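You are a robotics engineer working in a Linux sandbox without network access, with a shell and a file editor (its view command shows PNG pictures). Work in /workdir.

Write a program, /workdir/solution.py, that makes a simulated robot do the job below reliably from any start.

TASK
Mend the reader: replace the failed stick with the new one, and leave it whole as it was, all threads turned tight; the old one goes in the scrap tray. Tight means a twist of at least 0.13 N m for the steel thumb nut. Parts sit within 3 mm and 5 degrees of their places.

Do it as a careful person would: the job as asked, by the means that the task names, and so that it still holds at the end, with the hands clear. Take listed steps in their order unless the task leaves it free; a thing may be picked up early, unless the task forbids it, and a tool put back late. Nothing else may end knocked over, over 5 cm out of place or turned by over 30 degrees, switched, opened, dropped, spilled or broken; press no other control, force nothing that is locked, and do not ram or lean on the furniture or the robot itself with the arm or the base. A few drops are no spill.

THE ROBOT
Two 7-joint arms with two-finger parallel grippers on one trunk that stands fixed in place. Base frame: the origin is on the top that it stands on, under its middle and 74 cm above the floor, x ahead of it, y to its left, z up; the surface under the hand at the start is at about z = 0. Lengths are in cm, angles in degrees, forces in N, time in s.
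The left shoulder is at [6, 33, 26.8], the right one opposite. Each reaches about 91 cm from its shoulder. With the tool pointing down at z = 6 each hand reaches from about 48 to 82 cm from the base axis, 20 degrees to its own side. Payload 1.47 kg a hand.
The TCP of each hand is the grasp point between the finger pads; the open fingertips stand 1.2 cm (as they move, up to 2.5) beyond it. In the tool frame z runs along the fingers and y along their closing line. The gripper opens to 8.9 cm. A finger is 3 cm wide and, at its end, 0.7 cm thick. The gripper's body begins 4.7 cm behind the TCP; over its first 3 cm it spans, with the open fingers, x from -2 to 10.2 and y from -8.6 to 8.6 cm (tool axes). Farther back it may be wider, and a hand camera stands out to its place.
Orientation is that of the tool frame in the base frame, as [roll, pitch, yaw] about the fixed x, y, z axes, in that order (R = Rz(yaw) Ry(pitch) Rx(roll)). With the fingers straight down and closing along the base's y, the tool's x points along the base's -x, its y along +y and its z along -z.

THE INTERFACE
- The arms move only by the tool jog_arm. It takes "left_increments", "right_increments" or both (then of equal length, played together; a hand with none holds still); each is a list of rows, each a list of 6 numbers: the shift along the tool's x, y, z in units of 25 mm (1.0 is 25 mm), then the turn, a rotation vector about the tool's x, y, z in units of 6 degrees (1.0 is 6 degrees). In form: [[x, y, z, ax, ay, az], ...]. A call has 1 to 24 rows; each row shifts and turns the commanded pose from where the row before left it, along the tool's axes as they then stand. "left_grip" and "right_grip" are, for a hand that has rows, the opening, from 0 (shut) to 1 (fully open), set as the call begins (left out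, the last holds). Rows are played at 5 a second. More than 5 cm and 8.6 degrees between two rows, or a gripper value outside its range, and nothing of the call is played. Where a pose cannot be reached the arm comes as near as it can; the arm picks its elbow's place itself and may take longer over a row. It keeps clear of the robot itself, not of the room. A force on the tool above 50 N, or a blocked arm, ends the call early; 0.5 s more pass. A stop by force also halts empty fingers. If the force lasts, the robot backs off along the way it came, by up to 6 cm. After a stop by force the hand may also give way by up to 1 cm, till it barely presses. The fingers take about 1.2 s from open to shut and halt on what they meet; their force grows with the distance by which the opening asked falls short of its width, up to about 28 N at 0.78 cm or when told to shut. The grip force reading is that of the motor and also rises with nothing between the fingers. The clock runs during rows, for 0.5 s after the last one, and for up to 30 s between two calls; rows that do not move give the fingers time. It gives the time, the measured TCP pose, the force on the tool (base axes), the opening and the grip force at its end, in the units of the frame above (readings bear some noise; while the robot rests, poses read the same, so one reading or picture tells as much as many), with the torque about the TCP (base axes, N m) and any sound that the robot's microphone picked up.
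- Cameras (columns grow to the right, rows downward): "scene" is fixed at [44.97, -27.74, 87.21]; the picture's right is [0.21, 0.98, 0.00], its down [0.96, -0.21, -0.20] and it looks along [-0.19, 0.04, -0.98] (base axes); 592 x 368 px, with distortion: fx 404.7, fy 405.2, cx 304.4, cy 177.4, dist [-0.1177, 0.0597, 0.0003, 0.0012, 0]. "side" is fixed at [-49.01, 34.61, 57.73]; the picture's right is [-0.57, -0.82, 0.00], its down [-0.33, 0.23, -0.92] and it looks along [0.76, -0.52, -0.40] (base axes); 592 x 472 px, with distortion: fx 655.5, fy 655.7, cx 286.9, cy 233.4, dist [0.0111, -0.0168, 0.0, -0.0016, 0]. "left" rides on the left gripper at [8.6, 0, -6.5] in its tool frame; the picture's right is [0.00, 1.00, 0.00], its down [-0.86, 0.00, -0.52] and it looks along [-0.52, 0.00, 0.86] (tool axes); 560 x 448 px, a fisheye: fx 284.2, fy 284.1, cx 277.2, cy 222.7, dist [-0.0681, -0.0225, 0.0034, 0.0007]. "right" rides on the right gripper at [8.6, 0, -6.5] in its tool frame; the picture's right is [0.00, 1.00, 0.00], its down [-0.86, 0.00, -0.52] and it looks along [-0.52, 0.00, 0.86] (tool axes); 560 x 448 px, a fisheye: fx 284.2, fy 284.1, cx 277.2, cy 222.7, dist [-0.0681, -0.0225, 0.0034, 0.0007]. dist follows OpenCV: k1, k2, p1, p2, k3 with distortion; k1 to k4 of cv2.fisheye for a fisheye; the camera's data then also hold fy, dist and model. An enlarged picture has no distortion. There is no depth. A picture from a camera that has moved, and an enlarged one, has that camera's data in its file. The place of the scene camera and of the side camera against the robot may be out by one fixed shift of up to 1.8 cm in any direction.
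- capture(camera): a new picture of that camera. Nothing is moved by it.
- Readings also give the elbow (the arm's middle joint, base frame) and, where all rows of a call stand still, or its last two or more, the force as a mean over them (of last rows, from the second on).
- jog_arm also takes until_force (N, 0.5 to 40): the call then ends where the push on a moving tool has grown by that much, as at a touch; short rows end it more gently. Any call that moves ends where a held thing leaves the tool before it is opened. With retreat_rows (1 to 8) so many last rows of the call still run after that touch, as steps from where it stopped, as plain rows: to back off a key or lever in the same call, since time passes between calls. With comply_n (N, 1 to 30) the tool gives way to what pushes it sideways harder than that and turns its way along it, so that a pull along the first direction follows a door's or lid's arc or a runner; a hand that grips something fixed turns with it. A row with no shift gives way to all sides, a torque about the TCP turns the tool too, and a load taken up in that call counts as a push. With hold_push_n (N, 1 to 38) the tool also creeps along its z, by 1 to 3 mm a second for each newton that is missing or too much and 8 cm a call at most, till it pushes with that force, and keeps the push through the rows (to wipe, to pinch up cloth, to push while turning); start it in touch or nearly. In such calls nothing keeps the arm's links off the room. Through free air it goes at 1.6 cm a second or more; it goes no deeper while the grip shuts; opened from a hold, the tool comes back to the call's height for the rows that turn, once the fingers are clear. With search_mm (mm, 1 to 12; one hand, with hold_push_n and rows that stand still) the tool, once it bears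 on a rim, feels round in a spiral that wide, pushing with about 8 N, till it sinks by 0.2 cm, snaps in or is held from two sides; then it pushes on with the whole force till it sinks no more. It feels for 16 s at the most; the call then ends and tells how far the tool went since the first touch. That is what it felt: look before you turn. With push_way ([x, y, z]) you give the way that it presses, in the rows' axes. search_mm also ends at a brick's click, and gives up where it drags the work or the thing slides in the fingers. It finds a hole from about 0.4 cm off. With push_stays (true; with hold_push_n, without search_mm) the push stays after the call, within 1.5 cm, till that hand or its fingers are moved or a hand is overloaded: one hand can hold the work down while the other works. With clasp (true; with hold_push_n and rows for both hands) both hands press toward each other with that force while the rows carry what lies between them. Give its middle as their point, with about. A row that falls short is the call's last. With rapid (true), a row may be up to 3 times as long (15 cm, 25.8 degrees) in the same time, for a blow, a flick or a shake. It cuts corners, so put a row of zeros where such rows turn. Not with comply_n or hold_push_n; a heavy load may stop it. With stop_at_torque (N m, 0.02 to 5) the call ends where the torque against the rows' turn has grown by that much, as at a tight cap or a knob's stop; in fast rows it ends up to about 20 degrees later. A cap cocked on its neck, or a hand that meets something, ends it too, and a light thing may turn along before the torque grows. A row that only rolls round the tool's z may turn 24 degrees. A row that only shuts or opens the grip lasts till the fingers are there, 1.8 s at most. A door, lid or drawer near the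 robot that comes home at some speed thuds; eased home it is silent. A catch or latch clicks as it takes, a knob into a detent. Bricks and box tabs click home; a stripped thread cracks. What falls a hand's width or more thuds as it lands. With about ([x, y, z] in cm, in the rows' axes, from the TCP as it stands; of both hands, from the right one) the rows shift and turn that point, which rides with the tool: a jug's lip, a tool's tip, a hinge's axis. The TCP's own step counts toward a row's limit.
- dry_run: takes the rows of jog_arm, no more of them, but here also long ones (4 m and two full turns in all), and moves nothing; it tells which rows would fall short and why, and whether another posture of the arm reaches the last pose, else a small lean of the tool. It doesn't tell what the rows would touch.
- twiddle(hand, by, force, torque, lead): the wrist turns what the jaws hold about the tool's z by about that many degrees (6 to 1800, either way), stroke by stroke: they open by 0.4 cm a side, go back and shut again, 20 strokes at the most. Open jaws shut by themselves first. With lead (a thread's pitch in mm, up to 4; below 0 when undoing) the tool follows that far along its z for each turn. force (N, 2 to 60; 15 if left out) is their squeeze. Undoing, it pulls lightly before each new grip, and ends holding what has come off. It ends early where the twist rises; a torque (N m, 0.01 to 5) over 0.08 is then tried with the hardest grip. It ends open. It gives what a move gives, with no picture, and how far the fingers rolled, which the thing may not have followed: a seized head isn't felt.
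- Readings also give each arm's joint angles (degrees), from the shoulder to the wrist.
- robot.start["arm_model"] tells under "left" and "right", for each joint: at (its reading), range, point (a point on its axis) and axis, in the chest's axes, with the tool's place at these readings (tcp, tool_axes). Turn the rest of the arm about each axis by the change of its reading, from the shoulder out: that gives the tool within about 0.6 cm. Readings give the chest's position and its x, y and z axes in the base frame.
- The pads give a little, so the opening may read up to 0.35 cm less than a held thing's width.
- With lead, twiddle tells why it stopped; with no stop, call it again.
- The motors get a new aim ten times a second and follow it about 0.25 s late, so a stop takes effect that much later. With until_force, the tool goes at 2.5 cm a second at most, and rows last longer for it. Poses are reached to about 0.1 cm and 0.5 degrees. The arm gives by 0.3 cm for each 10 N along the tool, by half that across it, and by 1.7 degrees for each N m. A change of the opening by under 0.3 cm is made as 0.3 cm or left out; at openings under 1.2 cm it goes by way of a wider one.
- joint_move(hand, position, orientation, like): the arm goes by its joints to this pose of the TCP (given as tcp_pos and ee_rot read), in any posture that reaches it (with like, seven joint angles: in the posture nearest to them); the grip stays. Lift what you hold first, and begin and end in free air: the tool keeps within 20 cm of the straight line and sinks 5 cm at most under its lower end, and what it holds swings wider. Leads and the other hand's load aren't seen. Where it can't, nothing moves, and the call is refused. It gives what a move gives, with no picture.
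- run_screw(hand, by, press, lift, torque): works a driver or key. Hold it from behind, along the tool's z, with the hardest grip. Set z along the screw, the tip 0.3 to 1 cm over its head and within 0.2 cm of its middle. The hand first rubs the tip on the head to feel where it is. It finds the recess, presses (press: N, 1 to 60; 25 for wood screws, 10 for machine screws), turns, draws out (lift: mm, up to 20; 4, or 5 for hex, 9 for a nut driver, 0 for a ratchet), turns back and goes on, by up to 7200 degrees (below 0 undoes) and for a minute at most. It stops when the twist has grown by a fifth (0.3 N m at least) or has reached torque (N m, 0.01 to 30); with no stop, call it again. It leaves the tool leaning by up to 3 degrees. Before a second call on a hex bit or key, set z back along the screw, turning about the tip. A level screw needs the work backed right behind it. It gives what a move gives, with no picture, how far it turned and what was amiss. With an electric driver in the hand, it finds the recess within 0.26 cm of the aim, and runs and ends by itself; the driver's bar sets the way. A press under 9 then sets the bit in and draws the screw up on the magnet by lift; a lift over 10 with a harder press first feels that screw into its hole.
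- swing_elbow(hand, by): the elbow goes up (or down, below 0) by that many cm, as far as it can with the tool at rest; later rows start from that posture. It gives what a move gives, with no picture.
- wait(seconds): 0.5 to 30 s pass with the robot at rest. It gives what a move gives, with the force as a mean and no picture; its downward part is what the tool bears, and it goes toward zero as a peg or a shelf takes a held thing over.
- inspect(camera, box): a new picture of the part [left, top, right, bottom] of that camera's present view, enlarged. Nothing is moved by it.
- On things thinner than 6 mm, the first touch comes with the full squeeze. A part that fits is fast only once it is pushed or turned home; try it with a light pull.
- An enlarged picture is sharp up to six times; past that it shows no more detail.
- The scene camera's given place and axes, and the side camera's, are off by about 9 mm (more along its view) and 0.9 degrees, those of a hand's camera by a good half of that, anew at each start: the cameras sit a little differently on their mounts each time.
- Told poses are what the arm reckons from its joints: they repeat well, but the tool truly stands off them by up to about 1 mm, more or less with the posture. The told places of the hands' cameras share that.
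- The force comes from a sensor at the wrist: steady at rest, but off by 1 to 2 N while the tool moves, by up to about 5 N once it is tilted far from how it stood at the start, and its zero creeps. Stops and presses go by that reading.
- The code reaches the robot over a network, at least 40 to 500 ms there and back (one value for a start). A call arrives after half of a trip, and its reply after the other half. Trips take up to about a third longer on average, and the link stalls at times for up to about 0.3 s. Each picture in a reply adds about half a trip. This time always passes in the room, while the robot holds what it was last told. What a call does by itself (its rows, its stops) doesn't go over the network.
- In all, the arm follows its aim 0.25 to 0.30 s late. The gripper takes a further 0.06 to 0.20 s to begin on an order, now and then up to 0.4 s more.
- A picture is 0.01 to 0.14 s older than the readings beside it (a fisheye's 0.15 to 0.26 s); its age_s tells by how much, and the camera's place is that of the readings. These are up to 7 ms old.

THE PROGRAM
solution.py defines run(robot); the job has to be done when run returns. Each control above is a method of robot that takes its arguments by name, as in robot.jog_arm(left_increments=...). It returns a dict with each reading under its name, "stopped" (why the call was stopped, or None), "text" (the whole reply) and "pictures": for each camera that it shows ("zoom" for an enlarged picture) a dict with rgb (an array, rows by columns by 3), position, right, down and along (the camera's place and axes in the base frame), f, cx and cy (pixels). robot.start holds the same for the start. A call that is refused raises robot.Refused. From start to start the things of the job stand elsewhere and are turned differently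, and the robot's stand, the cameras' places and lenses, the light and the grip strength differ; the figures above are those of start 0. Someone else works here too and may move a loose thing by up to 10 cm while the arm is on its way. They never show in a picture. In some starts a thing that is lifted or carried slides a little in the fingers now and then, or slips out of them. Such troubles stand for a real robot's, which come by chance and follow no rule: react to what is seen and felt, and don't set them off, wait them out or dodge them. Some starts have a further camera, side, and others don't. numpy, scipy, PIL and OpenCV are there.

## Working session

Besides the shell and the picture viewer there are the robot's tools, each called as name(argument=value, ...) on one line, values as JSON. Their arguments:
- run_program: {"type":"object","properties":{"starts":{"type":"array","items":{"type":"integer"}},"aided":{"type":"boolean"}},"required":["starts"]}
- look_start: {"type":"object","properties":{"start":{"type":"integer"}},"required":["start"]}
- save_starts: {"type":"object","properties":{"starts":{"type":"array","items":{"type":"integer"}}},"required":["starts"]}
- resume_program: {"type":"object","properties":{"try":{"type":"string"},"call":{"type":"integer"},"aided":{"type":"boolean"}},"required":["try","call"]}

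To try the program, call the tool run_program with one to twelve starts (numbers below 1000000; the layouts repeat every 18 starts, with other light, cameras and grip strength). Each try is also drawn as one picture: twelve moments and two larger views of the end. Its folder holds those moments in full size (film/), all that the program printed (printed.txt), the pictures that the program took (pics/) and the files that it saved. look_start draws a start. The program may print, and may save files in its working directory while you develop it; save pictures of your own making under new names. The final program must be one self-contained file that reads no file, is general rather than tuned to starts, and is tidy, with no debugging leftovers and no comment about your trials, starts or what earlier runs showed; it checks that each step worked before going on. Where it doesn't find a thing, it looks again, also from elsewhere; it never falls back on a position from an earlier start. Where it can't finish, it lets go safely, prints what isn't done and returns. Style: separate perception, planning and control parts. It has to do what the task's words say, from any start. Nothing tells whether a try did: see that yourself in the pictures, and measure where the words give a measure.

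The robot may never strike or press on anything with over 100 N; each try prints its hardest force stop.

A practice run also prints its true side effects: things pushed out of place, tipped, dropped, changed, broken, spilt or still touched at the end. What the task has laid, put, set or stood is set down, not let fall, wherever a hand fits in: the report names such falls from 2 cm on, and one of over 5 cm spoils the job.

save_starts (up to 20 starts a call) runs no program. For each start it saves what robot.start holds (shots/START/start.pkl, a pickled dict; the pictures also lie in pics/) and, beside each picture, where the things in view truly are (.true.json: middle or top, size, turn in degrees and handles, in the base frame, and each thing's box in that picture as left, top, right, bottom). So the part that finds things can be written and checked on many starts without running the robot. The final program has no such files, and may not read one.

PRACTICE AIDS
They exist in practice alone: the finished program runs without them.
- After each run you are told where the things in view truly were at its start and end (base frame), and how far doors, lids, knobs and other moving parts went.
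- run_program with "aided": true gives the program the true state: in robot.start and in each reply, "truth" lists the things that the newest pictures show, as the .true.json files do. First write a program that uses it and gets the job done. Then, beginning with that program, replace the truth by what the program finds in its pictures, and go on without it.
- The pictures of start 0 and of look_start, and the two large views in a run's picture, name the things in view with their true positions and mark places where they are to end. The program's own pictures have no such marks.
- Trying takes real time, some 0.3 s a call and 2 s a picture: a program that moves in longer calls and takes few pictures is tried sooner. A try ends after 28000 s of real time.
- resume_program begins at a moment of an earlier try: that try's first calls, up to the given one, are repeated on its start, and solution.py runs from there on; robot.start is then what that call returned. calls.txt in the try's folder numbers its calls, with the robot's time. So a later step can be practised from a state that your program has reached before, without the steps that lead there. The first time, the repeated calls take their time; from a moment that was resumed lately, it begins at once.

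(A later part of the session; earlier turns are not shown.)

```bash
cd /workdir; cat src/33_planner.py src/40_arm.py
```

```text
def sweeps(shoulder, starts, goals, count):
    """Paths from starts to goals that arc about the shoulder: (2, n, count, 4, 4).

    The first set spins the tool the shorter way against the arm, the second the other way.
    """
    def polar(poses):
        x, y = (poses[:, :2, 3] - shoulder[:2]).T
        return np.c_[np.hypot(x, y), np.degrees(np.arctan2(y, x)), poses[:, 2, 3]]

    def heading(poses):
        return np.degrees(np.arctan2(poses[:, 1, 0], poses[:, 0, 0]))

    def about_z(angles):
        return Rotation.from_rotvec(np.outer(np.radians(angles), [0, 0, 1]))

    first, change = polar(starts), polar(goals) - polar(starts)
    short = wrap(heading(goals) - heading(starts) - change[:, 1])
    begin, end = Rotation.from_matrix(starts[:, :3, :3]), Rotation.from_matrix(goals[:, :3, :3])
    lean = ((about_z(change[:, 1] + short) * begin).inv() * end).as_rotvec()
    paths = np.tile(np.eye(4), (2, len(starts), count, 1, 1))
    for k, share in enumerate(np.linspace(0, 1, count)):
        radius, bearing, z = (first + share * change).T
        paths[:, :, k, :3, 3] = np.c_[shoulder[0] + radius * np.cos(np.radians(bearing)),
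                                      shoulder[1] + radius * np.sin(np.radians(bearing)), z]
        for way, spin in enumerate((short, short - np.where(short > 0, 360, -360))):
            rotation = about_z(share * (change[:, 1] + spin)) * begin * Rotation.from_rotvec(share * lean)
            paths[way, :, k, :3, :3] = rotation.as_matrix()
    return paths


def lifted(poses, height):
    """The poses, raised to this height where they are lower."""
    poses = np.array(poses)
    poses[..., 2, 3] = np.maximum(poses[..., 2, 3], height)
    return poses


def hand_gap(first, first_opening, second, second_opening):
    """The least distance between two hands, near enough."""
    def one_way(pose, opening, other, other_opening):
        points = carry(inverse(other) @ pose, hand_points(opening))
        return min(Solid.box(*box).distance(points).min() for box in hand_boxes(other_opening))

    return min(one_way(first, first_opening, second, second_opening),
               one_way(second, second_opening, first, first_opening))


class Planner:
    """Chooses hands, postures and paths.  A cost under 2 is easy, one over 10 is not to be tried."""

    JUMP, IMPOSSIBLE = 3.0, 25.0    # the costs of a move by joints, and beyond which nothing is tried
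    SAFE_HEIGHT = 34.0              # over everything on the table
    STRAY_HEIGHT = 2.4              # of a loose thing that may have been moved unseen
    SHYNESS = 2.0                   # the robot keeps an arm so far from the other one

    def __init__(self, arms, world, floor):
        self.arms, self.world, self.floor = arms, world, floor
        self.random = np.random.default_rng(0)
        self.ground = self.wide_ground = None
        self.refresh()
        self.resting = {hand: arms[hand].chain.body(self.postures(hand, [self.rest_pose(hand)], MAST)[0][0])
                        for hand in HANDS}

    def refresh(self):
        terrain = self.floor.terrain(self.world)
        self.ground, self.wide_ground = self.floor.grid.grown(terrain, 0.8), self.floor.grid.grown(terrain, 4)

    def rest_pose(self, hand):
        """Behind the shoulder, and so far out that the elbow leans away from the table."""
        chain = self.arms[hand].chain
        return shift(*chain.shoulder[:2], self.SAFE_HEIGHT) @ turn(z=-150 * chain.side) @ shift(52) @ pointing_down(0)

    def obstacles(self, hand, other_at_rest=True):
        other = self.arms[other_hand(hand)]
        body = self.resting[other.name] if other_at_rest else other.chain.body(other.joints)
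        return np.vstack([MAST, body[:-len(HAND)] + [0, 0, 0, self.SHYNESS], body[-len(HAND):]])

    def cost(self, hand, joints, obstacles, swing=0.0):
        """How awkward each posture is; swing is the roll that the wrist must have to spare."""
        chain, grid = self.arms[hand].chain, self.floor.grid
        tools, points, axes = chain.forward(joints)
        room = np.minimum(joints - chain.low, chain.high - joints)
        room[:, 6] -= swing
        rates = chain.jacobian(tools, points, axes)
        agility = np.sqrt(np.abs(np.linalg.eigvalsh(rates @ rates.transpose(0, 2, 1))[:, 0]))
        spheres = chain.spheres(tools, points, axes)
        trunk, moving = np.split(spheres, [len(COLUMN + UPPER_ARM)], 1)
        limb = moving[:, :-len(HAND)]
        body = np.einsum("nij,pj->npi", tools[:, :3, :3], HAND_BODY) + tools[:, None, :3, 3]
        over_ground = np.minimum((limb[..., 2] - limb[..., 3] - grid.read(self.wide_ground, limb)).min(1),
                                 (body[..., 2] - grid.read(self.ground, body)).min(1))
        dead_ends = sum(ramp(np.linalg.norm((tools - pose)[:, :3] * [5, 0, 10, 1], axis=(1, 2)), 5, 0)
                        for pose in self.arms[hand].dead_ends)
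        gap = np.minimum(gaps(spheres[:, len(COLUMN):], obstacles), gaps(moving[:, len(FOREARM):], trunk) - 1)
        return (2 * tightness(room, 20, 3).sum(1) + 10 * tightness(room, 4, 0).sum(1) + 10 * dead_ends
                + 2 * tightness(agility, 0.25, 0.08) + 2 * tightness(joints[:, 3], 72, 45)
                + 4 * tightness(gap, 4, 0) + 20 * ramp(gap, -0.5, -2.5)
                + 3 * tightness(over_ground, 2, -1)
                + 0.4 * (joints[:, 2] / 90) ** 2 + 6 * ramp(np.abs(joints[:, 2]), 90, 130)
                + 5 * ramp(np.abs(joints[:, 4]), 70, 120) + 4 * ramp(joints[:, 5], 18, -6))   # the wrist would flip

    def postures(self, hand, goals, obstacles, swing=0.0, count=20):
        """The best posture for each goal, and its cost."""
        chain, goals = self.arms[hand].chain, np.array(goals)
        seeds = chain.seeds(goals, count, self.random).reshape(-1, 7)
        joints, misses = chain.solve(seeds, np.repeat(goals, count, 0), 14, free=True)
        costs = (self.cost(hand, joints, obstacles, swing) + 100 * ramp(misses, 0.2, 1)).reshape(-1, count)
        best = costs.argmin(1)
        return joints.reshape(-1, count, 7)[np.arange(len(goals)), best], costs.min(1)

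    def ease_of(self, tools):
        """The cost of each tool pose for the hand that reaches it better."""
        self.refresh()
        return np.min([self.postures(hand, tools, self.obstacles(hand))[1] for hand in HANDS], 0)

    def follow(self, hand, joints, paths, obstacles, swing=0.0):
        """The cost of following each path (n, count, 4, 4) from each posture, and the postures at the end."""
        chain, worst = self.arms[hand].chain, np.zeros(len(joints))
        begin = self.cost(hand, joints, obstacles)
        for k in range(paths.shape[1]):
            joints, misses = chain.solve(joints, paths[:, k], 3)
            on_the_way = 0.6 * (self.cost(hand, joints, obstacles) - begin) + 100 * ramp(misses, 0.5, 1.5)
            worst = np.maximum(worst, on_the_way)
        return np.maximum(worst, self.cost(hand, joints, obstacles, swing)), joints

    def onward(self, hand, joints, starts, goals, swing=0.0):
        """The cost of going on from each start, in that posture, to its goal, over the low things."""
        paths = sweeps(self.arms[hand].chain.shoulder, lifted(starts, 10), lifted(goals, 10), 10)
        paths = np.concatenate([paths, np.broadcast_to(goals[:, None], (2, len(goals), 1, 4, 4))], 2)
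        costs, _ = self.follow(hand, np.tile(joints, (2, 1)), np.concatenate(paths), self.obstacles(hand), swing)
        return costs.reshape(2, -1).min(0)

    def choose_visit(self, tools, hands=HANDS, swing=0.0, goals=None, goal_swing=0.0, extra=0.0):
        """The hand and the index of the best of these tool poses.

        goals: for each tool pose, the tool poses one of which has to be reached next, with their costs.
        """
        self.refresh()
        tools, choices = np.array(tools), []
        for hand in hands:
            arm = self.arms[hand]
            joints, costs = self.postures(hand, tools, self.obstacles(hand), swing)
            costs = costs + extra + 0.6 * ramp(np.abs(joints - arm.joints).max(1), 30, 180)
            costs += 0.8 * (arm.at_rest and not self.arms[other_hand(hand)].at_rest)
            for rank, index in enumerate(np.argsort(costs)[:18]):
                if rank >= 6 and min(choices)[0] < self.IMPOSSIBLE:
                    break
                later = 0.0
                if goals is not None and costs[index] < self.IMPOSSIBLE:
                    later = self.goal_costs(hand, joints[index], tools[index], *goals(index), goal_swing).min()
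                choices.append((costs[index] + later, hand, index))
        cost, hand, index = min(choices)
        if cost > self.IMPOSSIBLE:
            raise Unreachable("no hand reaches there")
        return hand, index

    def goal_costs(self, hand, joints, start, goals, extra, swing):
        count = len(goals)
        costs = self.onward(hand, np.tile(joints, (count, 1)), np.tile(start, (count, 1, 1)), goals, swing)
        if costs.min() > 2 * self.JUMP:
            costs = np.minimum(costs, self.postures(hand, goals, self.obstacles(hand), swing)[1] + 2 * self.JUMP)
        return costs + extra

    def choose_goal(self, hand, goals, extra=0.0, swing=0.0):
        """The index of the tool pose that this hand goes on to best."""
        self.refresh()
        arm = self.arms[hand]
        costs = self.goal_costs(hand, arm.joints, arm.pose, np.array(goals), extra, swing)
        if costs.min() > self.IMPOSSIBLE:
            raise Unreachable(f"the {hand} hand doesn't reach there")
        return costs.argmin()

    def choose_pair(self, holds, works):
        """The holding hand and the indices of the best pair among two lists of (pose, opening, cost)."""
        self.refresh()
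        postures = {}
        for hand in HANDS:
            chain, fixed = self.arms[hand].chain, self.obstacles(hand)[:len(MAST) + len(COLUMN) + 1]
            for role, options in (("hold", holds), ("work", works)):
                joints, costs = self.postures(hand, [option[0] for option in options], fixed)
                postures[hand, role] = chain.spheres(*chain.forward(joints)), costs + [o[2] for o in options]
        ranked = []
        for hand in HANDS:
            (first, first_costs), (second, second_costs) = postures[hand, "hold"], postures[other_hand(hand), "work"]
            limb = -len(HAND)
            room = np.minimum(gaps(first[:, None, :limb], second[None]), gaps(first[:, None], second[None, :, :limb]))
            costs = first_costs[:, None] + second_costs[None] + 4 * tightness(room - self.SHYNESS, 3, -1)
            ranked += [(cost, hand, *pair) for pair, cost in np.ndenumerate(costs)]
        best = (self.IMPOSSIBLE,)
        for cost, hand, hold, work in sorted(ranked):
            if cost >= best[0]:
                break
            gap = hand_gap(*holds[hold][:2], *works[work][:2])
            best = min(best, (cost + 6 * tightness(gap, 1.8, 0.7), hand, hold, work))
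        if len(best) == 1:
            raise Failure("the hands can't work there together")
        return best[1:]

    def calibration_poses(self, hand, reader):
        """Five tool poses over the reader, spread in roll and place, that the hand reaches with ease."""
        self.refresh()
        outward = place_of(reader)[:2] - self.arms[hand].chain.shoulder[:2]
        reach = np.linalg.norm(outward)
        middle = place_of(reader)[:2] + outward / reach * np.clip(np.clip(reach, 34, 60) - reach, -8, 8)
        pattern = [shift(y=y) @ pointing_down(roll) for roll, y in ((-60, 0), (-10, 6), (0, 0), (10, -6), (60, 0))]
        bearing = np.degrees(np.arctan2(outward[1], outward[0]))
        sets = np.array([[flat(*middle, 14, bearing + azimuth) @ pose for pose in pattern] for azimuth in (0, -45, 45)])
        costs = self.postures(hand, np.concatenate(sets), self.obstacles(hand))[1].reshape(len(sets), -1)
        return sets[(costs.max(1) + [0, 0.5, 0.5]).argmin()]

    def clear_height(self, hand, path):
        """The tool height at which the hand and its load pass over all things along the path."""
        points = [hand_points(self.arms[hand].opening)]
        for name in self.world.riders(hand):
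            points.append(carry(self.world.offset(name), np.vstack([SHAPES[name].points, SHAPES[name].corners()])))
        points = np.einsum("nij,pj->npi", path[:, :3, :3], np.vstack(points))
        ground = np.maximum(self.floor.grid.read(self.ground, points + path[:, None, :3, 3]), self.STRAY_HEIGHT)
        return (ground - points[..., 2]).max() + 1.0

    def cleared(self, hand, pose):
        """A tool pose, raised as far as the things under it need."""
        return lifted(pose, self.clear_height(hand, pose[None]))

    def station(self, hand, pose):
        """An upright tool pose high over this one, at an easy distance from the shoulder."""
        shoulder = self.arms[hand].chain.shoulder[:2]
        outward = pose[:2, 3] - shoulder
        place = shoulder + unit(outward) * np.clip(np.linalg.norm(outward), 30, 48)
        return shift(*place, self.SAFE_HEIGHT) @ pointing_down(yaw_of(pose))

    def approach(self, hand, goal, swing=0.0):
        """The station over a goal, the posture there that leads to the goal's best, and the cost of that."""
        obstacles, station = self.obstacles(hand, other_at_rest=False), self.station(hand, goal)
        posture, cost = self.postures(hand, [goal], obstacles, swing, count=60)
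        way_up = sweeps(self.arms[hand].chain.shoulder, goal[None], station[None], 16)[0]
        return station, self.follow(hand, posture, way_up, obstacles)[1][0], cost[0]

    def route(self, hand, goal, then, swing=0.0):
        """The best path to the goal after which the pose `then` can follow, and its cost."""
        self.refresh()
        arm, shoulder = self.arms[hand], self.arms[hand].chain.shoulder
        arcs = []
        for way, direct in enumerate(sweeps(shoulder, arm.pose[None], goal[None], 50)[:, 0]):
            least = self.clear_height(hand, direct)
            arcs += [sweeps(shoulder, lifted([arm.pose], height), lifted([goal], height), 37)[way, 0]
                     for height in (least, least + 10, self.SAFE_HEIGHT + 8)]
        paths = np.array([[*arc[::2], (arc[-1] + goal) / 2, goal, then] for arc in arcs])
        costs, _ = self.follow(hand, np.tile(arm.joints, (len(paths), 1)), paths,
                               self.obstacles(hand, other_at_rest=False), swing)
        costs += np.tile([0, 0.7, 1.4], 2) + np.repeat([0, 0.5], 3)
        arc = arcs[costs.argmin()]
        length, angle = np.sum([apart(*pair) for pair in zip(arc, arc[1:])], 0)
        rows = max(length / 3.2, angle / 7)
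        arc = arc[::next((skip for skip in (36, 18, 12, 9, 6, 4, 3, 2) if 36 / skip >= rows), 1)]
        return [arc[0], *arc, arc[-1], goal], costs.min() + 8 * ramp(length, 60, 100)


# ======================================================================================
# Control
# ======================================================================================

STILL, UP = np.zeros(6), np.array([0.0, 0.0, 1.0])


class Arm:
    """One arm with its gripper and camera.

    pose is where the tool is read to be.  aim is where it was told to be, which is what rows start from;
    the two differ by the arm's give while it is strained by a push or pull.
    """

    ROW_UNITS, FULL_OPENING = np.array([2.5, 2.5, 2.5, 6, 6, 6]), 8.9
    GIVE = 0.045    # cm for each N

    def __init__(self, robot, name, world, arms):
        self.robot, self.name, self.world, self.arms = robot, name, world, arms
        self.chain = Chain(robot.start["arm_model"][name], robot.start["chest position"])
        self.camera = Camera(robot, name, doubt=3.0)
        self.at_rest = self.strained = self.bumped = False
        self.asked_opening = self.FULL_OPENING
        self.dead_ends = []     # tool poses that it failed to get to
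        self.read(robot.start)
        self.aim, self.free_force = self.pose, self.force
        self.mount = inverse(self.pose) @ self.camera.first.pose

    def read(self, reply):
        self.pose = shift(*reply[f"{self.name}_tcp_pos"])
        self.pose[:3, :3] = Rotation.from_euler("xyz", reply[f"{self.name}_ee_rot"], degrees=True).as_matrix()
        self.joints = np.array(reply[f"{self.name}_joint angles"])
        self.force, self.torque = np.array(reply[f"{self.name}_force"]), np.array(reply[f"{self.name}_wrist_torque"])
        self.opening = reply[f"{self.name}_grip_width"]
        self.heard = reply.get("heard")
        self.world.put(self.name, self.pose)

    @property
    def load(self):
        """The name of the part in the fingers, if any."""
        return next(iter(self.world.riders(self.name)), None)

    def call(self, control, **arguments):
        try:
            reply = getattr(self.robot, control)(**arguments)
        except self.robot.Refused as refusal:
            raise Failure(f"the robot refused a move ({refusal})") from refusal
        for arm in self.arms.values():
            arm.read(reply)
            if reply["stopped"] and arm.strained:       # a stop gives both arms a new aim
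                arm.aim = shift(*-self.GIVE * arm.push) @ arm.pose
        return reply["stopped"]

    def jog(self, steps, opening=None, **options):
        """Plays steps along the tool's axes; gives the reason if they were cut short."""
        options[f"{self.name}_increments"] = (np.array(steps) / self.ROW_UNITS).tolist()
        if opening is not None:
            self.asked_opening = opening
            options[f"{self.name}_grip"] = float(np.clip(opening / self.FULL_OPENING, 0, 1))
        stopped = self.call("jog_arm", **options)
        self.track(functools.reduce(nudge, steps, self.aim), stopped)
        return stopped

    def track(self, aim, stopped):
        """Notes the aim after a move.  The tool stands a little off it by chance, so readings count in part."""
        if self.strained:
            self.aim = self.aim if stopped else aim
        elif not stopped and self.is_at(aim, 0.16, 0.8):
            self.aim = nudge(aim, 0.3 * between(aim, self.pose))
        else:
            self.aim = self.pose
        self.feel_load(stopped)

    def feel_load(self, stopped):
        """Raises Dropped if the fingers have closed where the load was."""
        name = self.load
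        if name and stopped:
            self.call("wait", seconds=0.6)
        if name and abs(self.opening - GRASPS[name].width) > 0.4:
            self.world.put(name, levelled(self.world.pose(name)))
            self.strained = False
            self.grip(GRASPS[name].opening)
            raise Dropped(f"the {name} slipped out of the fingers")

    def grip(self, opening):
        self.jog([STILL], opening)

    def glide(self, poses, pace=3.5, opening=None, **options):
        """Goes straight through the poses at so many cm a row; a pose given twice is a short halt."""
        steps, here = [], self.aim
        for pose in poses:
            distance, angle = apart(here, pose)
            count = int(max(distance / pace, angle / 7.5)) + 1
            way, rotation = (place_of(pose) - place_of(here)) / count, between(here, pose)[3:] / count
            for _ in range(count):
                steps.append(np.r_[way @ here[:3, :3], rotation])
                here = nudge(here, steps[-1])
        steps.append(STILL)
        for first in range(0, len(steps), 24):
            stopped = self.jog(steps[first:first + 24], opening, **options)
            if stopped:
                return stopped
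        return None

    def is_at(self, pose, distance=0.6, angle=2.5):
        return bool(np.all(np.less(apart(self.pose, pose), (distance, angle))))

    def move(self, *poses, pace=3.5):
        """Goes through free air."""
        stopped = self.glide(poses, pace)
        if stopped:
            raise Failure(f"the {self.name} arm was stopped ({stopped})")
        if not self.is_at(poses[-1], 1.5, 5):
            self.dead_ends.append(poses[-1])
            raise Unreachable(f"the {self.name} arm falls short")

    def settle(self, pose):
        """Goes to a nearby pose and makes up for the small errors of the move."""
        for _ in range(3):
            if np.any(np.greater(apart(self.aim, pose), (0.035, 0.25))):
                self.move(pose, pace=1.5)

    def feel(self, pose, force, pace):
        """Goes toward a pose until it touches something; tells whether it did."""
        touched = self.glide([pose], pace, until_force=force) is not None
        if not touched and not self.is_at(pose, 0.25 + self.GIVE * force):
            self.dead_ends.append(pose)
        return touched

    def rise(self, height, pace=1.5):
        self.move(raised(self.aim, height), pace=pace)

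    def jump(self, pose, posture):
        """Goes by the joints, which can change the arm's posture; tells whether the robot found a way."""
        angles = Rotation.from_matrix(pose[:3, :3]).as_euler("xyz", degrees=True)
        try:
            stopped = self.call("joint_move", hand=self.name, position=place_of(pose).tolist(),
                                orientation=angles.tolist(), like=np.asarray(posture).tolist())
        except Failure:
            return False
        self.track(pose, stopped)
        return not stopped

    def step_along(self, way, length):
        return np.r_[length * way @ self.pose[:3, :3], 0, 0, 0]

    @property
    def push(self):
        """The force on the tool, less what was read when it was last known to be free."""
        return self.force - self.free_force

    def zero_force(self):
        self.free_force = self.force

    def urge(self, way, limit, travel):
        """Pushes or pulls bit by bit and gives way sideways; true once it clicks or has come so far with ease."""
        start, bearing, self.strained = place_of(self.pose), self.push, True
        for _ in range(30):
            sideways = np.cross(way, np.cross(self.push - bearing, way))
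            stopped = self.jog([self.step_along(way + sideways / 6, 0.07)] * 2 + [STILL])
            resistance = -self.push @ way
            if self.heard:
                return True
            if stopped or resistance > limit or (place_of(self.pose) - start) @ way > travel:
                return not stopped and resistance < 4
        return False

    def bear(self, force):
        """Leans on what it touches; true once the tool bears this force, or at a click."""
        start, self.strained = place_of(self.pose), True
        for _ in range(16):
            surplus = self.push - force
            if np.linalg.norm(surplus) < 2.5 or self.heard:
                return True
            step = self.step_along(unit(surplus), min(0.013 * np.linalg.norm(surplus), 0.14))
            if self.jog([step, step, STILL]) or np.linalg.norm(place_of(self.pose) - start) > 0.8:
                break
        return False

    def ease(self):
        """Takes the strain off the tool without moving it."""
        self.glide([self.pose], 0.3)
        self.strained = False

    def wiggle(self):
        """Circles on what it touches, pressing lightly, so that a part finds its hole."""
        pressed, self.strained = raised(self.aim, -0.2), True
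        rings = np.vstack([polygon(0, 0, radius, 8) for radius in (0.15, 0.26)])
        self.glide([pressed] + [shift(x, y) @ pressed for x, y in rings] + [pressed])
        self.ease()


class Mover:
    """Brings the hands from place to place."""

    def __init__(self, robot):
        self.world, self.floor = World(), Floor()
        self.arms = {}
        self.arms.update({hand: Arm(robot, hand, self.world, self.arms) for hand in HANDS})
        self.planner = Planner(self.arms, self.world, self.floor)

    def travel(self, arm, goal, then=None, swing=0.0):
        """Goes over all things to the goal, in a posture from which `then` can follow; true if it got there."""
        then = goal if then is None else then
        arm.at_rest = False
        for attempt in range(3):
            path, cost = self.planner.route(arm.name, goal, then, swing)
            station, posture, least = self.planner.approach(arm.name, then, swing)
            if attempt or cost > least + self.planner.JUMP * (2 if arm.load else 1):
                self.regroup(arm, station, posture)
                path, _ = self.planner.route(arm.name, goal, then, swing)
            if self.follow(arm, path):
                return True
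            if arm.bumped:
                break
        arm.dead_ends.append(then)
        return False

    @staticmethod
    def follow(arm, path):
        arm.bumped = not arm.is_at(path[-1], 0.15, 0.6) and bool(arm.glide(path, 2.2 if arm.load else 3.5))
        return not arm.bumped and arm.is_at(path[-1])

    def regroup(self, arm, station, posture):
        """Goes up, and by the joints to a posture high over the table."""
        above = self.planner.station(arm.name, arm.pose)
        self.follow(arm, self.planner.route(arm.name, above, above)[0])
        if not arm.jump(station, posture):
            arm.jump(*self.planner.approach(arm.name, above)[:2])
            if not arm.jump(station, posture):
                self.follow(arm, self.planner.route(arm.name, station, station)[0])
                arm.jump(station, posture)

    def rest(self, arm):
        if not arm.at_rest and not self.travel(arm, self.planner.rest_pose(arm.name)):
            raise Failure(f"the {arm.name} arm finds no way back")
        arm.at_rest = True

    def clear_view(self):
        for arm in self.arms.values():
            self.rest(arm)

    def use(self, hand):
        """Gets the other arm out of the way."""
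        self.rest(self.arms[other_hand(hand)])
        return self.arms[hand]

    def hover_over(self, place, height, azimuths=range(0, 360, 45)):
        """Brings an empty hand over a place, its camera toward one of the azimuths; gives its arm."""
        tools = [shift(*place[:2], height) @ pointing_down(azimuth) for azimuth in azimuths]
        for _ in range(3):
            hand, index = self.planner.choose_visit(tools, [hand for hand in HANDS if not self.arms[hand].load])
            if self.travel(self.use(hand), self.planner.cleared(hand, tools[index])):
                return self.arms[hand]
        raise Unreachable("no hand finds a way there")
```

```bash
cd /workdir; cat src/25_search.py; cat src/30_arms.py
```

```text
def ramp(values, low, high):
    return np.clip((values - low) / (high - low), 0, 1)


def likeness(colours, name):
    """How well an array of RGB values, rows by columns by 3, has the named colour."""
    hue, saturation, value = cv2.split(cv2.cvtColor(colours.astype(np.float32) / 255, cv2.COLOR_RGB2HSV))
    if name == "dark":
        return ramp(value, 0.5, 0.35) * ramp(saturation * value, 0.2, 0.12)
    if name == "grey":
        return ramp(saturation, 0.35, 0.2) * ramp(value, 0.1, 0.2)
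    middle, spread, least = {"blue": (220, 18, 0.42), "red": (358, 14, 0.3), "copper": (24, 12, 0.26),
                             "green": (140, 28, 0.22), "yellow": (48, 12, 0.3)}[name]
    return ramp(np.abs(wrap(hue - middle)), spread + 8, spread) * ramp(saturation, least - 0.08, least + 0.08)


def colour_match(view, shape, pose, others=()):
    """How well the shape's spots that are in view have their colours, from 0 to 1."""
    solids = [solid.moved(pose) for solid in shape.solids] + list(others)
    scores = {}
    for colour, spots in shape.spots.items():
        points = carry(pose, spots + [0, 0, 0.02])
        points = points[view.sees(points, solids)]
        if len(points):
            scores[colour] = likeness(view.colours(view.project(points)[None]), colour)[0]
    limits = [0.35 + np.mean(scores.get(colour, 0)) for colour in shape.telltales]
    return min([np.concatenate(list(scores.values())).mean() if scores else 0.4] + limits)


class Grid:
    """A lattice of places on a level plane; rows run along y and columns along x."""

    def __init__(self, low, high, step):
        self.low, self.step = np.array(low[:2], float), step
        self.xs, self.ys = (np.arange(low[k], high[k], step) for k in (0, 1))
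        self.shape = len(self.ys), len(self.xs)

    def points(self, z=0.0):
        x, y = np.meshgrid(self.xs, self.ys)
        return np.dstack([x, y, np.full(x.shape, z)])

    def cells(self, points):
        return (points[..., :2] - self.low) / self.step

    def read(self, values, points):
        cells = np.rint(self.cells(points)).astype(int)
        return values[np.clip(cells[..., 1], 0, self.shape[0] - 1), np.clip(cells[..., 0], 0, self.shape[1] - 1)]

    def fill(self, values, points, value):
        """Sets the cells under the points' convex hull."""
        hull = cv2.convexHull(np.rint(16 * self.cells(points)).astype(np.int32))
        cv2.fillConvexPoly(values, hull, float(value), shift=4)

    def disc(self, radius):
        size = 2 * int(round(radius / self.step)) + 1
        return cv2.getStructuringElement(cv2.MORPH_ELLIPSE, (size, size))

    def grown(self, values, radius):
        return cv2.dilate(values.astype(np.float32), self.disc(radius))

    def closed(self, mask, radius):
        return cv2.morphologyEx(mask.astype(np.uint8), cv2.MORPH_CLOSE, self.disc(radius),
                                borderType=cv2.BORDER_REPLICATE) > 0

    def picture(self, view, z):
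        """The view's colours on the plane at this height, and where the view shows that plane."""
        points = self.points(z)
        seen = view.sees(points.reshape(-1, 3)).reshape(self.shape)
        return view.colours(view.project(points)), seen


Sighting = collections.namedtuple("Sighting", "rating pose")


def best_first(sightings):
    return sorted(sightings, key=lambda sighting: -sighting.rating)


def best_of(sightings):
    return best_first(sightings)[0]


def imprint(view, shape, pose, face):
    """A shape as the view casts it on the plane at height face: its edges (place, angle) and spots (colour, place)."""
    def cast(points):
        return (view.eye + (points - view.eye) * (face - view.eye[2]) / (points[:, 2:] - view.eye[2]))[:, :2]

    def shown(points):
        hidden = [solid.hides(points, carry(inverse(pose), view.eye)) for solid in shape.solids]
        return (np.abs(carry(pose, points)[:, 2] - face) < 0.7) & ~np.any(hidden, 0)

    points, tangents, _ = shape.edges_for(carry(inverse(pose), view.eye))
    chosen = np.flatnonzero(shown(points))
    chosen = chosen[np.linspace(0, len(chosen) - 1, min(len(chosen), 70)).astype(int)]
    places = cast(carry(pose, points[chosen]))
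    along = cast(carry(pose, points[chosen] + 0.01 * tangents[chosen])) - places
    spots = [(colour, place) for colour, spots in shape.spots.items()
             for place in cast(carry(pose, spots[shown(spots + [0, 0, 0.02])]))]
    return list(zip(places, np.arctan2(along[:, 0], -along[:, 1]))), spots


def search(view, shape, middle, reach, rest=UPRIGHT):
    """The three likeliest sightings of a shape within reach, which rests like this but for its place and yaw."""
    step = 0.1 if shape.radius < 2 else 0.2 if shape.radius < 6 else 0.3
    margin, middle = int((shape.radius + 2) / step), np.array(middle[:2])
    grid = Grid(middle - reach - margin * step, middle + reach + margin * step, step)
    face = carry(rest, [(0, 0, 0), (0, 0, shape.face)])[:, 2].max()
    colours, seen = grid.picture(view, face)
    dx, dy = (cv2.Sobel(colours, cv2.CV_32F, *order, scale=1 / 8) for order in ((1, 0), (0, 1)))
    energy = (dx * dx + dy * dy).mean(2) + 1e-6
    gain = seen / energy * np.sqrt(energy) / (np.sqrt(energy) + 4)
    doubled = [cv2.GaussianBlur((gain * part.mean(2)).astype(np.float32), (0, 0), 0.8)
               for part in (dx * dx - dy * dy, 2 * dx * dy)]
    tints = {name: (likeness(colours, name) * seen).astype(np.float32) for name in shape.spots}
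    rows, columns = grid.shape[0] - 2 * margin, grid.shape[1] - 2 * margin

    def window(values, place):
        column, row = np.clip(np.rint((place - middle) / step).astype(int), -margin, margin) + margin
        return values[row:row + rows, column:column + columns]

    best, best_yaw = np.full((rows, columns), -9.0), np.zeros((rows, columns))
    repeat = max(shape.repeat, 1) if abs(rest[2, 2]) > 0.5 else 360
    for yaw in np.arange(0, repeat, 4 if shape.radius > 6 else 8 if shape.radius > 2 else 15):
        edges, spots = imprint(view, shape, flat(*middle, 0, yaw) @ rest, face)
        score = np.zeros((rows, columns), np.float32)
        for place, angle in edges:
            score += window(doubled[0], place) * np.float32(np.cos(2 * angle) / len(edges))
            score += window(doubled[1], place) * np.float32(np.sin(2 * angle) / len(edges))
        for name, place in spots:
            score += window(tints[name], place) * np.float32(0.6 / len(spots))
        best_yaw[score > best] = yaw
        best = np.maximum(best, score)
    sightings = []
    for _ in range(3):
        row, column = np.unravel_index(best.argmax(), best.shape)
        pose = flat(grid.xs[column + margin], grid.ys[row + margin], 0, best_yaw[row, column])
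        sightings.append(Sighting(best[row, column], pose @ rest))
        cv2.circle(best, (int(column), int(row)), int(2 / step), -9.0, -1)
    return sightings


def search_fallen(view, name, middle, reach, height_at, count):
    """The likeliest poses of a part that lies anyhow, on the table or on other things; so many for each rest."""
    shape, poses = FALLEN_SHAPES[name], []
    for rest in RESTS[name]:
        sightings = [sighting for level in (0, 1.2, 2.2, 3.2, 5)
                     for sighting in search(view, shape, middle, reach, raised(rest, level))
                     if level < height_at(place_of(sighting.pose)) + 0.7 and sighting.rating > 0.3]
        poses += distinct(view, shape, [sighting.pose for sighting in best_first(sightings)])[:count]
    return poses


def distinct(view, shape, poses):
    """Of the poses that the view shows on one spot, the first."""
    rays = [unit(carry(pose, (0, 0, shape.face / 2)) - view.eye) for pose in poses]
    kept = []
    for index, ray in enumerate(rays):
        if all(np.linalg.norm(ray - rays[other]) > 0.045 for other in kept):
            kept.append(index)
    return [poses[index] for index in kept]


def rated(view, shape, guess, spans, slack, others):
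    """Fits a shape near a guess; gives its rating, from 0 to 1, and its pose."""
    fit = fit_shape([view], shape, guess, spans, slack, others)
    colour = colour_match(view, shape, fit.pose, others)
    return Sighting(fit.found * ramp(colour, 0.1, 0.7) * min(1, fit.seen / 0.08), fit.pose)


def best_fit(view, shape, guess, spans, slack, others):
    """The same, tried also where the shape's echoes may have led the fit astray."""
    slack, fine = np.maximum(spans, slack), np.minimum(spans, (0.15, 0.1, 0.15, 1.5, 1.5, 1))
    first = rated(view, shape, guess, spans, slack, others)
    return best_of([first] + [rated(view, shape, first.pose @ shift(x), fine, slack, others) for x in shape.echoes])


def end_for_end(shape, pose):
    return pose @ shift(shape.points[:, 0].min() + shape.points[:, 0].max()) @ turn(z=180)


def identify(view, shape, guess, others=(), slack=(0, 0, 0, 0, 0, 0)):
    """Fits a shape at a rough pose, and the other way round if that is clearly better."""
    spans = (0.8, 0.8, 0, 0, 0, 5 if shape.repeat else 0)
    sighting = best_fit(view, shape, guess, spans, slack, others)
    if shape.repeat == 360:
        reverse = best_fit(view, shape, end_for_end(shape, guess), spans, slack, others)
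        if reverse.rating > 1.1 * sighting.rating:
            return reverse
    return sighting


def resting(shape, pose, others):
    """How likely a shape can rest at this pose, from 0 to 1: not in the table, in another thing or in the air."""
    corners = carry(pose, shape.corners())
    points, core = np.vstack([carry(pose, shape.points), corners]), 0.6 * corners + 0.4 * corners.mean(0)
    gap, core_gap = (np.min([each[:, 2]] + [solid.distance(each) for solid in others]) for each in (points, core))
    return ramp(points[:, 2].min(), -1.0, -0.4) * ramp(core_gap, -0.45, -0.25) * (1 - 0.2 * ramp(gap, 0.5, 1.5))


def fit_freely(views, shape, guess, random):
    """Fits a shape in all six steps, by drawing poses about the best so far."""
    pose, ray = guess, np.r_[unit(place_of(guess) - views[0].eye) @ guess[:3, :3], 0, 0, 0]
    spread = np.diag(np.square([0.25 + 0.06 * shape.radius, 0.3, 0.3, 10, 10, 6])) + np.outer(ray, ray)
    for _ in range(10):
        steps = random.multivariate_normal(np.zeros(6), spread, 4000)
        reach = 2 * np.hypot(steps[:, :3].std(0).max(), np.radians(steps[:, 3:].std(0).max()) * shape.radius)
        scores = edge_scores(outlines_near(views, shape, pose, reach), pose, steps, 0.25)
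        elite = steps[np.argsort(-scores)[:60]]
        pose, spread = nudge(pose, elite.mean(0)), 1.3 * np.cov(elite.T)
    return fit_shape(views, shape, pose, np.zeros(6), (0.2, 0.2, 0.2, 3, 3, 3)).pose


def fit_fallen(views, shape, guess, others, random):
    """The best of several fits of a part that lies anyhow, each rated by the worst view."""
    def sighting(start):
        pose, slack = fit_freely(views, shape, start, random), (0.05, 0.05, 0.05, 0.5, 0.5, 0.5)
        rating = min(rated(view, shape, pose, np.zeros(6), slack, others).rating for view in views)
        return Sighting(rating * resting(shape, pose, others), pose)

    best = best_of([sighting(guess) for _ in range(3)])
    if shape.repeat == 360:
        best = best_of([best] + [sighting(end_for_end(shape, best.pose) @ shift(x)) for x in (0, 0.3, -0.3)])
    return best


def near(name, first, second, distance, angle):
    """Whether two poses of a part are alike, but for turns that don't show."""
    change = inverse(first) @ second
    repeat = SHAPES[name].repeat
    spin = abs(wrap(yaw_of(change) * 360 / repeat)) * repeat / 360 if repeat else 0
    return np.linalg.norm(place_of(change)) < distance and max(lean_of(change), spin) < angle


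def around(pose, x, y, top):
    """The corners of a box that stands about a pose."""
    return carry(pose, list(itertools.product((-x, x), (-y, y), (0, top))))


def frame_of(shape, pose, margin):
    """Points that frame a shape with a margin."""
    corners = carry(pose, shape.corners())
    return np.vstack([corners + [x, y, 0] for x, y in polygon(0, 0, margin, 8)])


# ======================================================================================
# Planning
# ======================================================================================

# The robot as spheres.  Arm: (joint, {joint: cm along its axis}, radius).  Others: (x, y, z, radius).
COLUMN = [(0, {0: -24}, 6.3), (0, {0: -19.8}, 6.3), (0, {0: -13.8}, 5.5), (0, {0: -7.3}, 5.6)]
UPPER_ARM = [(0, {}, 5.3), (0, {1: 7.5}, 5.3), (0, {1: 7.5, 2: 10}, 5.3), (0, {2: 12}, 5.3), (0, {2: 20}, 5.0)]
FOREARM = [(2, {}, 5.0), (3, {}, 5.0), (3, {3: -6.5}, 5.0), (4, {4: -34, 3: -5}, 5.0), (4, {4: -29}, 5.0),
           (4, {4: -22}, 4.7), (4, {4: -15}, 4.7), (4, {4: -8, 5: -5}, 4.0)]
WRIST = [(4, {5: -6.5}, 4.5), (4, {}, 4.7), (6, {6: -9}, 4.5), (6, {6: -3}, 4.3)]
HAND = np.array([(0, 0, -11, 5.3), (0, 0, -7, 5.2), (0, 5.5, -4.8, 1.6), (0, -5.5, -4.8, 1.6), (0, 0, 0.3, 2.8),
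                 (9.3, 0, -8.6, 2.6), (-4.5, 0, -10.6, 2.4)])
MAST = np.array([(0, 0, 4, 5.5), (4.5, 0, 9.3, 3.5), (-7, 0, 9.3, 4.5)]
                + [(-0.22 * (z - 10), 0, z, 2.8) for z in range(12, 66, 5)] + [(-12, 0, 74, 12)])
HAND_BODY = np.unique(np.vstack([box_edges(box, 2.5) for box in hand_boxes(4.0)[4:-1]]), axis=0)


def gaps(first, second):
    """The least gap between two sets of spheres (..., n, 4) and (..., m, 4)."""
    first, second = first[..., :, None, :], second[..., None, :, :]
    between_middles = np.linalg.norm(first[..., :3] - second[..., :3], axis=-1)
    return (between_middles - first[..., 3] - second[..., 3]).min((-1, -2))


def tightness(room, enough, none):
    """A cost that is 0 with enough room, 1 with none, and grows on from there."""
    return np.maximum((enough - room) / (enough - none), 0) ** 2


class Chain:
    """An arm's kinematics, for many postures (n, 7) at once."""

    def __init__(self, model, chest):
        self.at, (self.low, self.high) = np.array(model["at"]), np.array(model["range"]).T
        self.points = np.array(model["point"]) + chest
        self.axes = unit(np.array(model["axis"]))
        self.side = np.sign(self.axes[0, 2])    # one arm is the other's mirror image
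        self.tool = shift(*(np.array(model["tcp"]) + chest))
        self.tool[:3, :3] = Rotation.from_matrix(np.transpose(model["tool_axes"])).as_matrix()
        self.shoulder = self.points[0]

    def forward(self, joints):
        """The tool poses, and a point and an axis for each joint."""
        pose = np.tile(np.eye(4), (len(joints), 1, 1))
        points, axes = [], []
        for point, axis, angles in zip(self.points, self.axes, np.radians(joints - self.at).T):
            points.append(pose[:, :3, :3] @ point + pose[:, :3, 3])
            axes.append(pose[:, :3, :3] @ axis)
            cross = np.cross(np.eye(3), axis)
            link = np.tile(np.eye(4), (len(joints), 1, 1))
            link[:, :3, :3] += np.multiply.outer(np.sin(angles), cross)
            link[:, :3, :3] += np.multiply.outer(1 - np.cos(angles), cross @ cross)
            link[:, :3, 3] = point - link[:, :3, :3] @ point
            pose = pose @ link
        return pose @ self.tool, np.stack(points, 1), np.stack(axes, 1)

    @staticmethod
    def jacobian(tools, points, axes):
        return np.concatenate([np.cross(axes, tools[:, None, :3, 3] - points) / 25, axes], 2).transpose(0, 2, 1)

    def solve(self, joints, goals, steps, free=False):
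        """Moves the postures toward the goals; also gives how far they miss, in cm.

        free: the joints may pass their limits on the way, as when a posture is sought afresh.
        """
        for step in range(steps + 1):
            tools, points, axes = self.forward(joints)
            turns = Rotation.from_matrix(goals[:, :3, :3] @ tools[:, :3, :3].transpose(0, 2, 1)).as_rotvec()
            errors = np.c_[(goals[:, :3, 3] - tools[:, :3, 3]) / 25, turns]
            if step == steps:
                return joints, 25 * np.linalg.norm(errors, axis=1)
            rates = self.jacobian(tools, points, axes)
            if not free:
                rates = rates * ramp(np.minimum(joints - self.low, self.high - joints), -3, 12)[:, None] ** 0.5
            square = rates @ rates.transpose(0, 2, 1) + 1e-3 * np.eye(6)
            change = np.degrees(rates.transpose(0, 2, 1) @ np.linalg.solve(square, errors[..., None]))[..., 0]
            joints = joints + change * np.minimum(1, 35 / (np.abs(change).max(1, keepdims=True) + 1e-9))
            joints = wrap(joints - 2) + 2 if free else np.clip(joints, self.low, self.high)

    def seeds(self, goals, count, random):
        """Postures, elbow up, from which to seek each goal: (goals, count, 7)."""
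        bearing = np.degrees(np.arctan2(*(goals[:, 1::-1, 3] - self.shoulder[1::-1]).T))
        seeds = random.uniform([-50, -30, -70, 60, -175, -40, -175], [50, 60, 70, 165, 175, 110, 175],
                               (len(goals), count, 7))
        seeds[:, ::2, 4] /= 4
        seeds[..., 0] += self.side * bearing[:, None]
        return seeds

    def spheres(self, tools, points, axes):
        arm = [np.c_[points[:, joint] + sum(self.side * length * axes[:, k] for k, length in along.items()),
                     np.full(len(tools), radius)] for joint, along, radius in COLUMN + UPPER_ARM + FOREARM + WRIST]
        hand = [np.c_[tools[:, :3, :3] @ sphere[:3] + tools[:, :3, 3], np.full(len(tools), sphere[3])]
                for sphere in HAND]
        return np.stack(arm + hand, 1)

    def body(self, joints):
        return self.spheres(*self.forward(np.array([joints], float)))[0]
```

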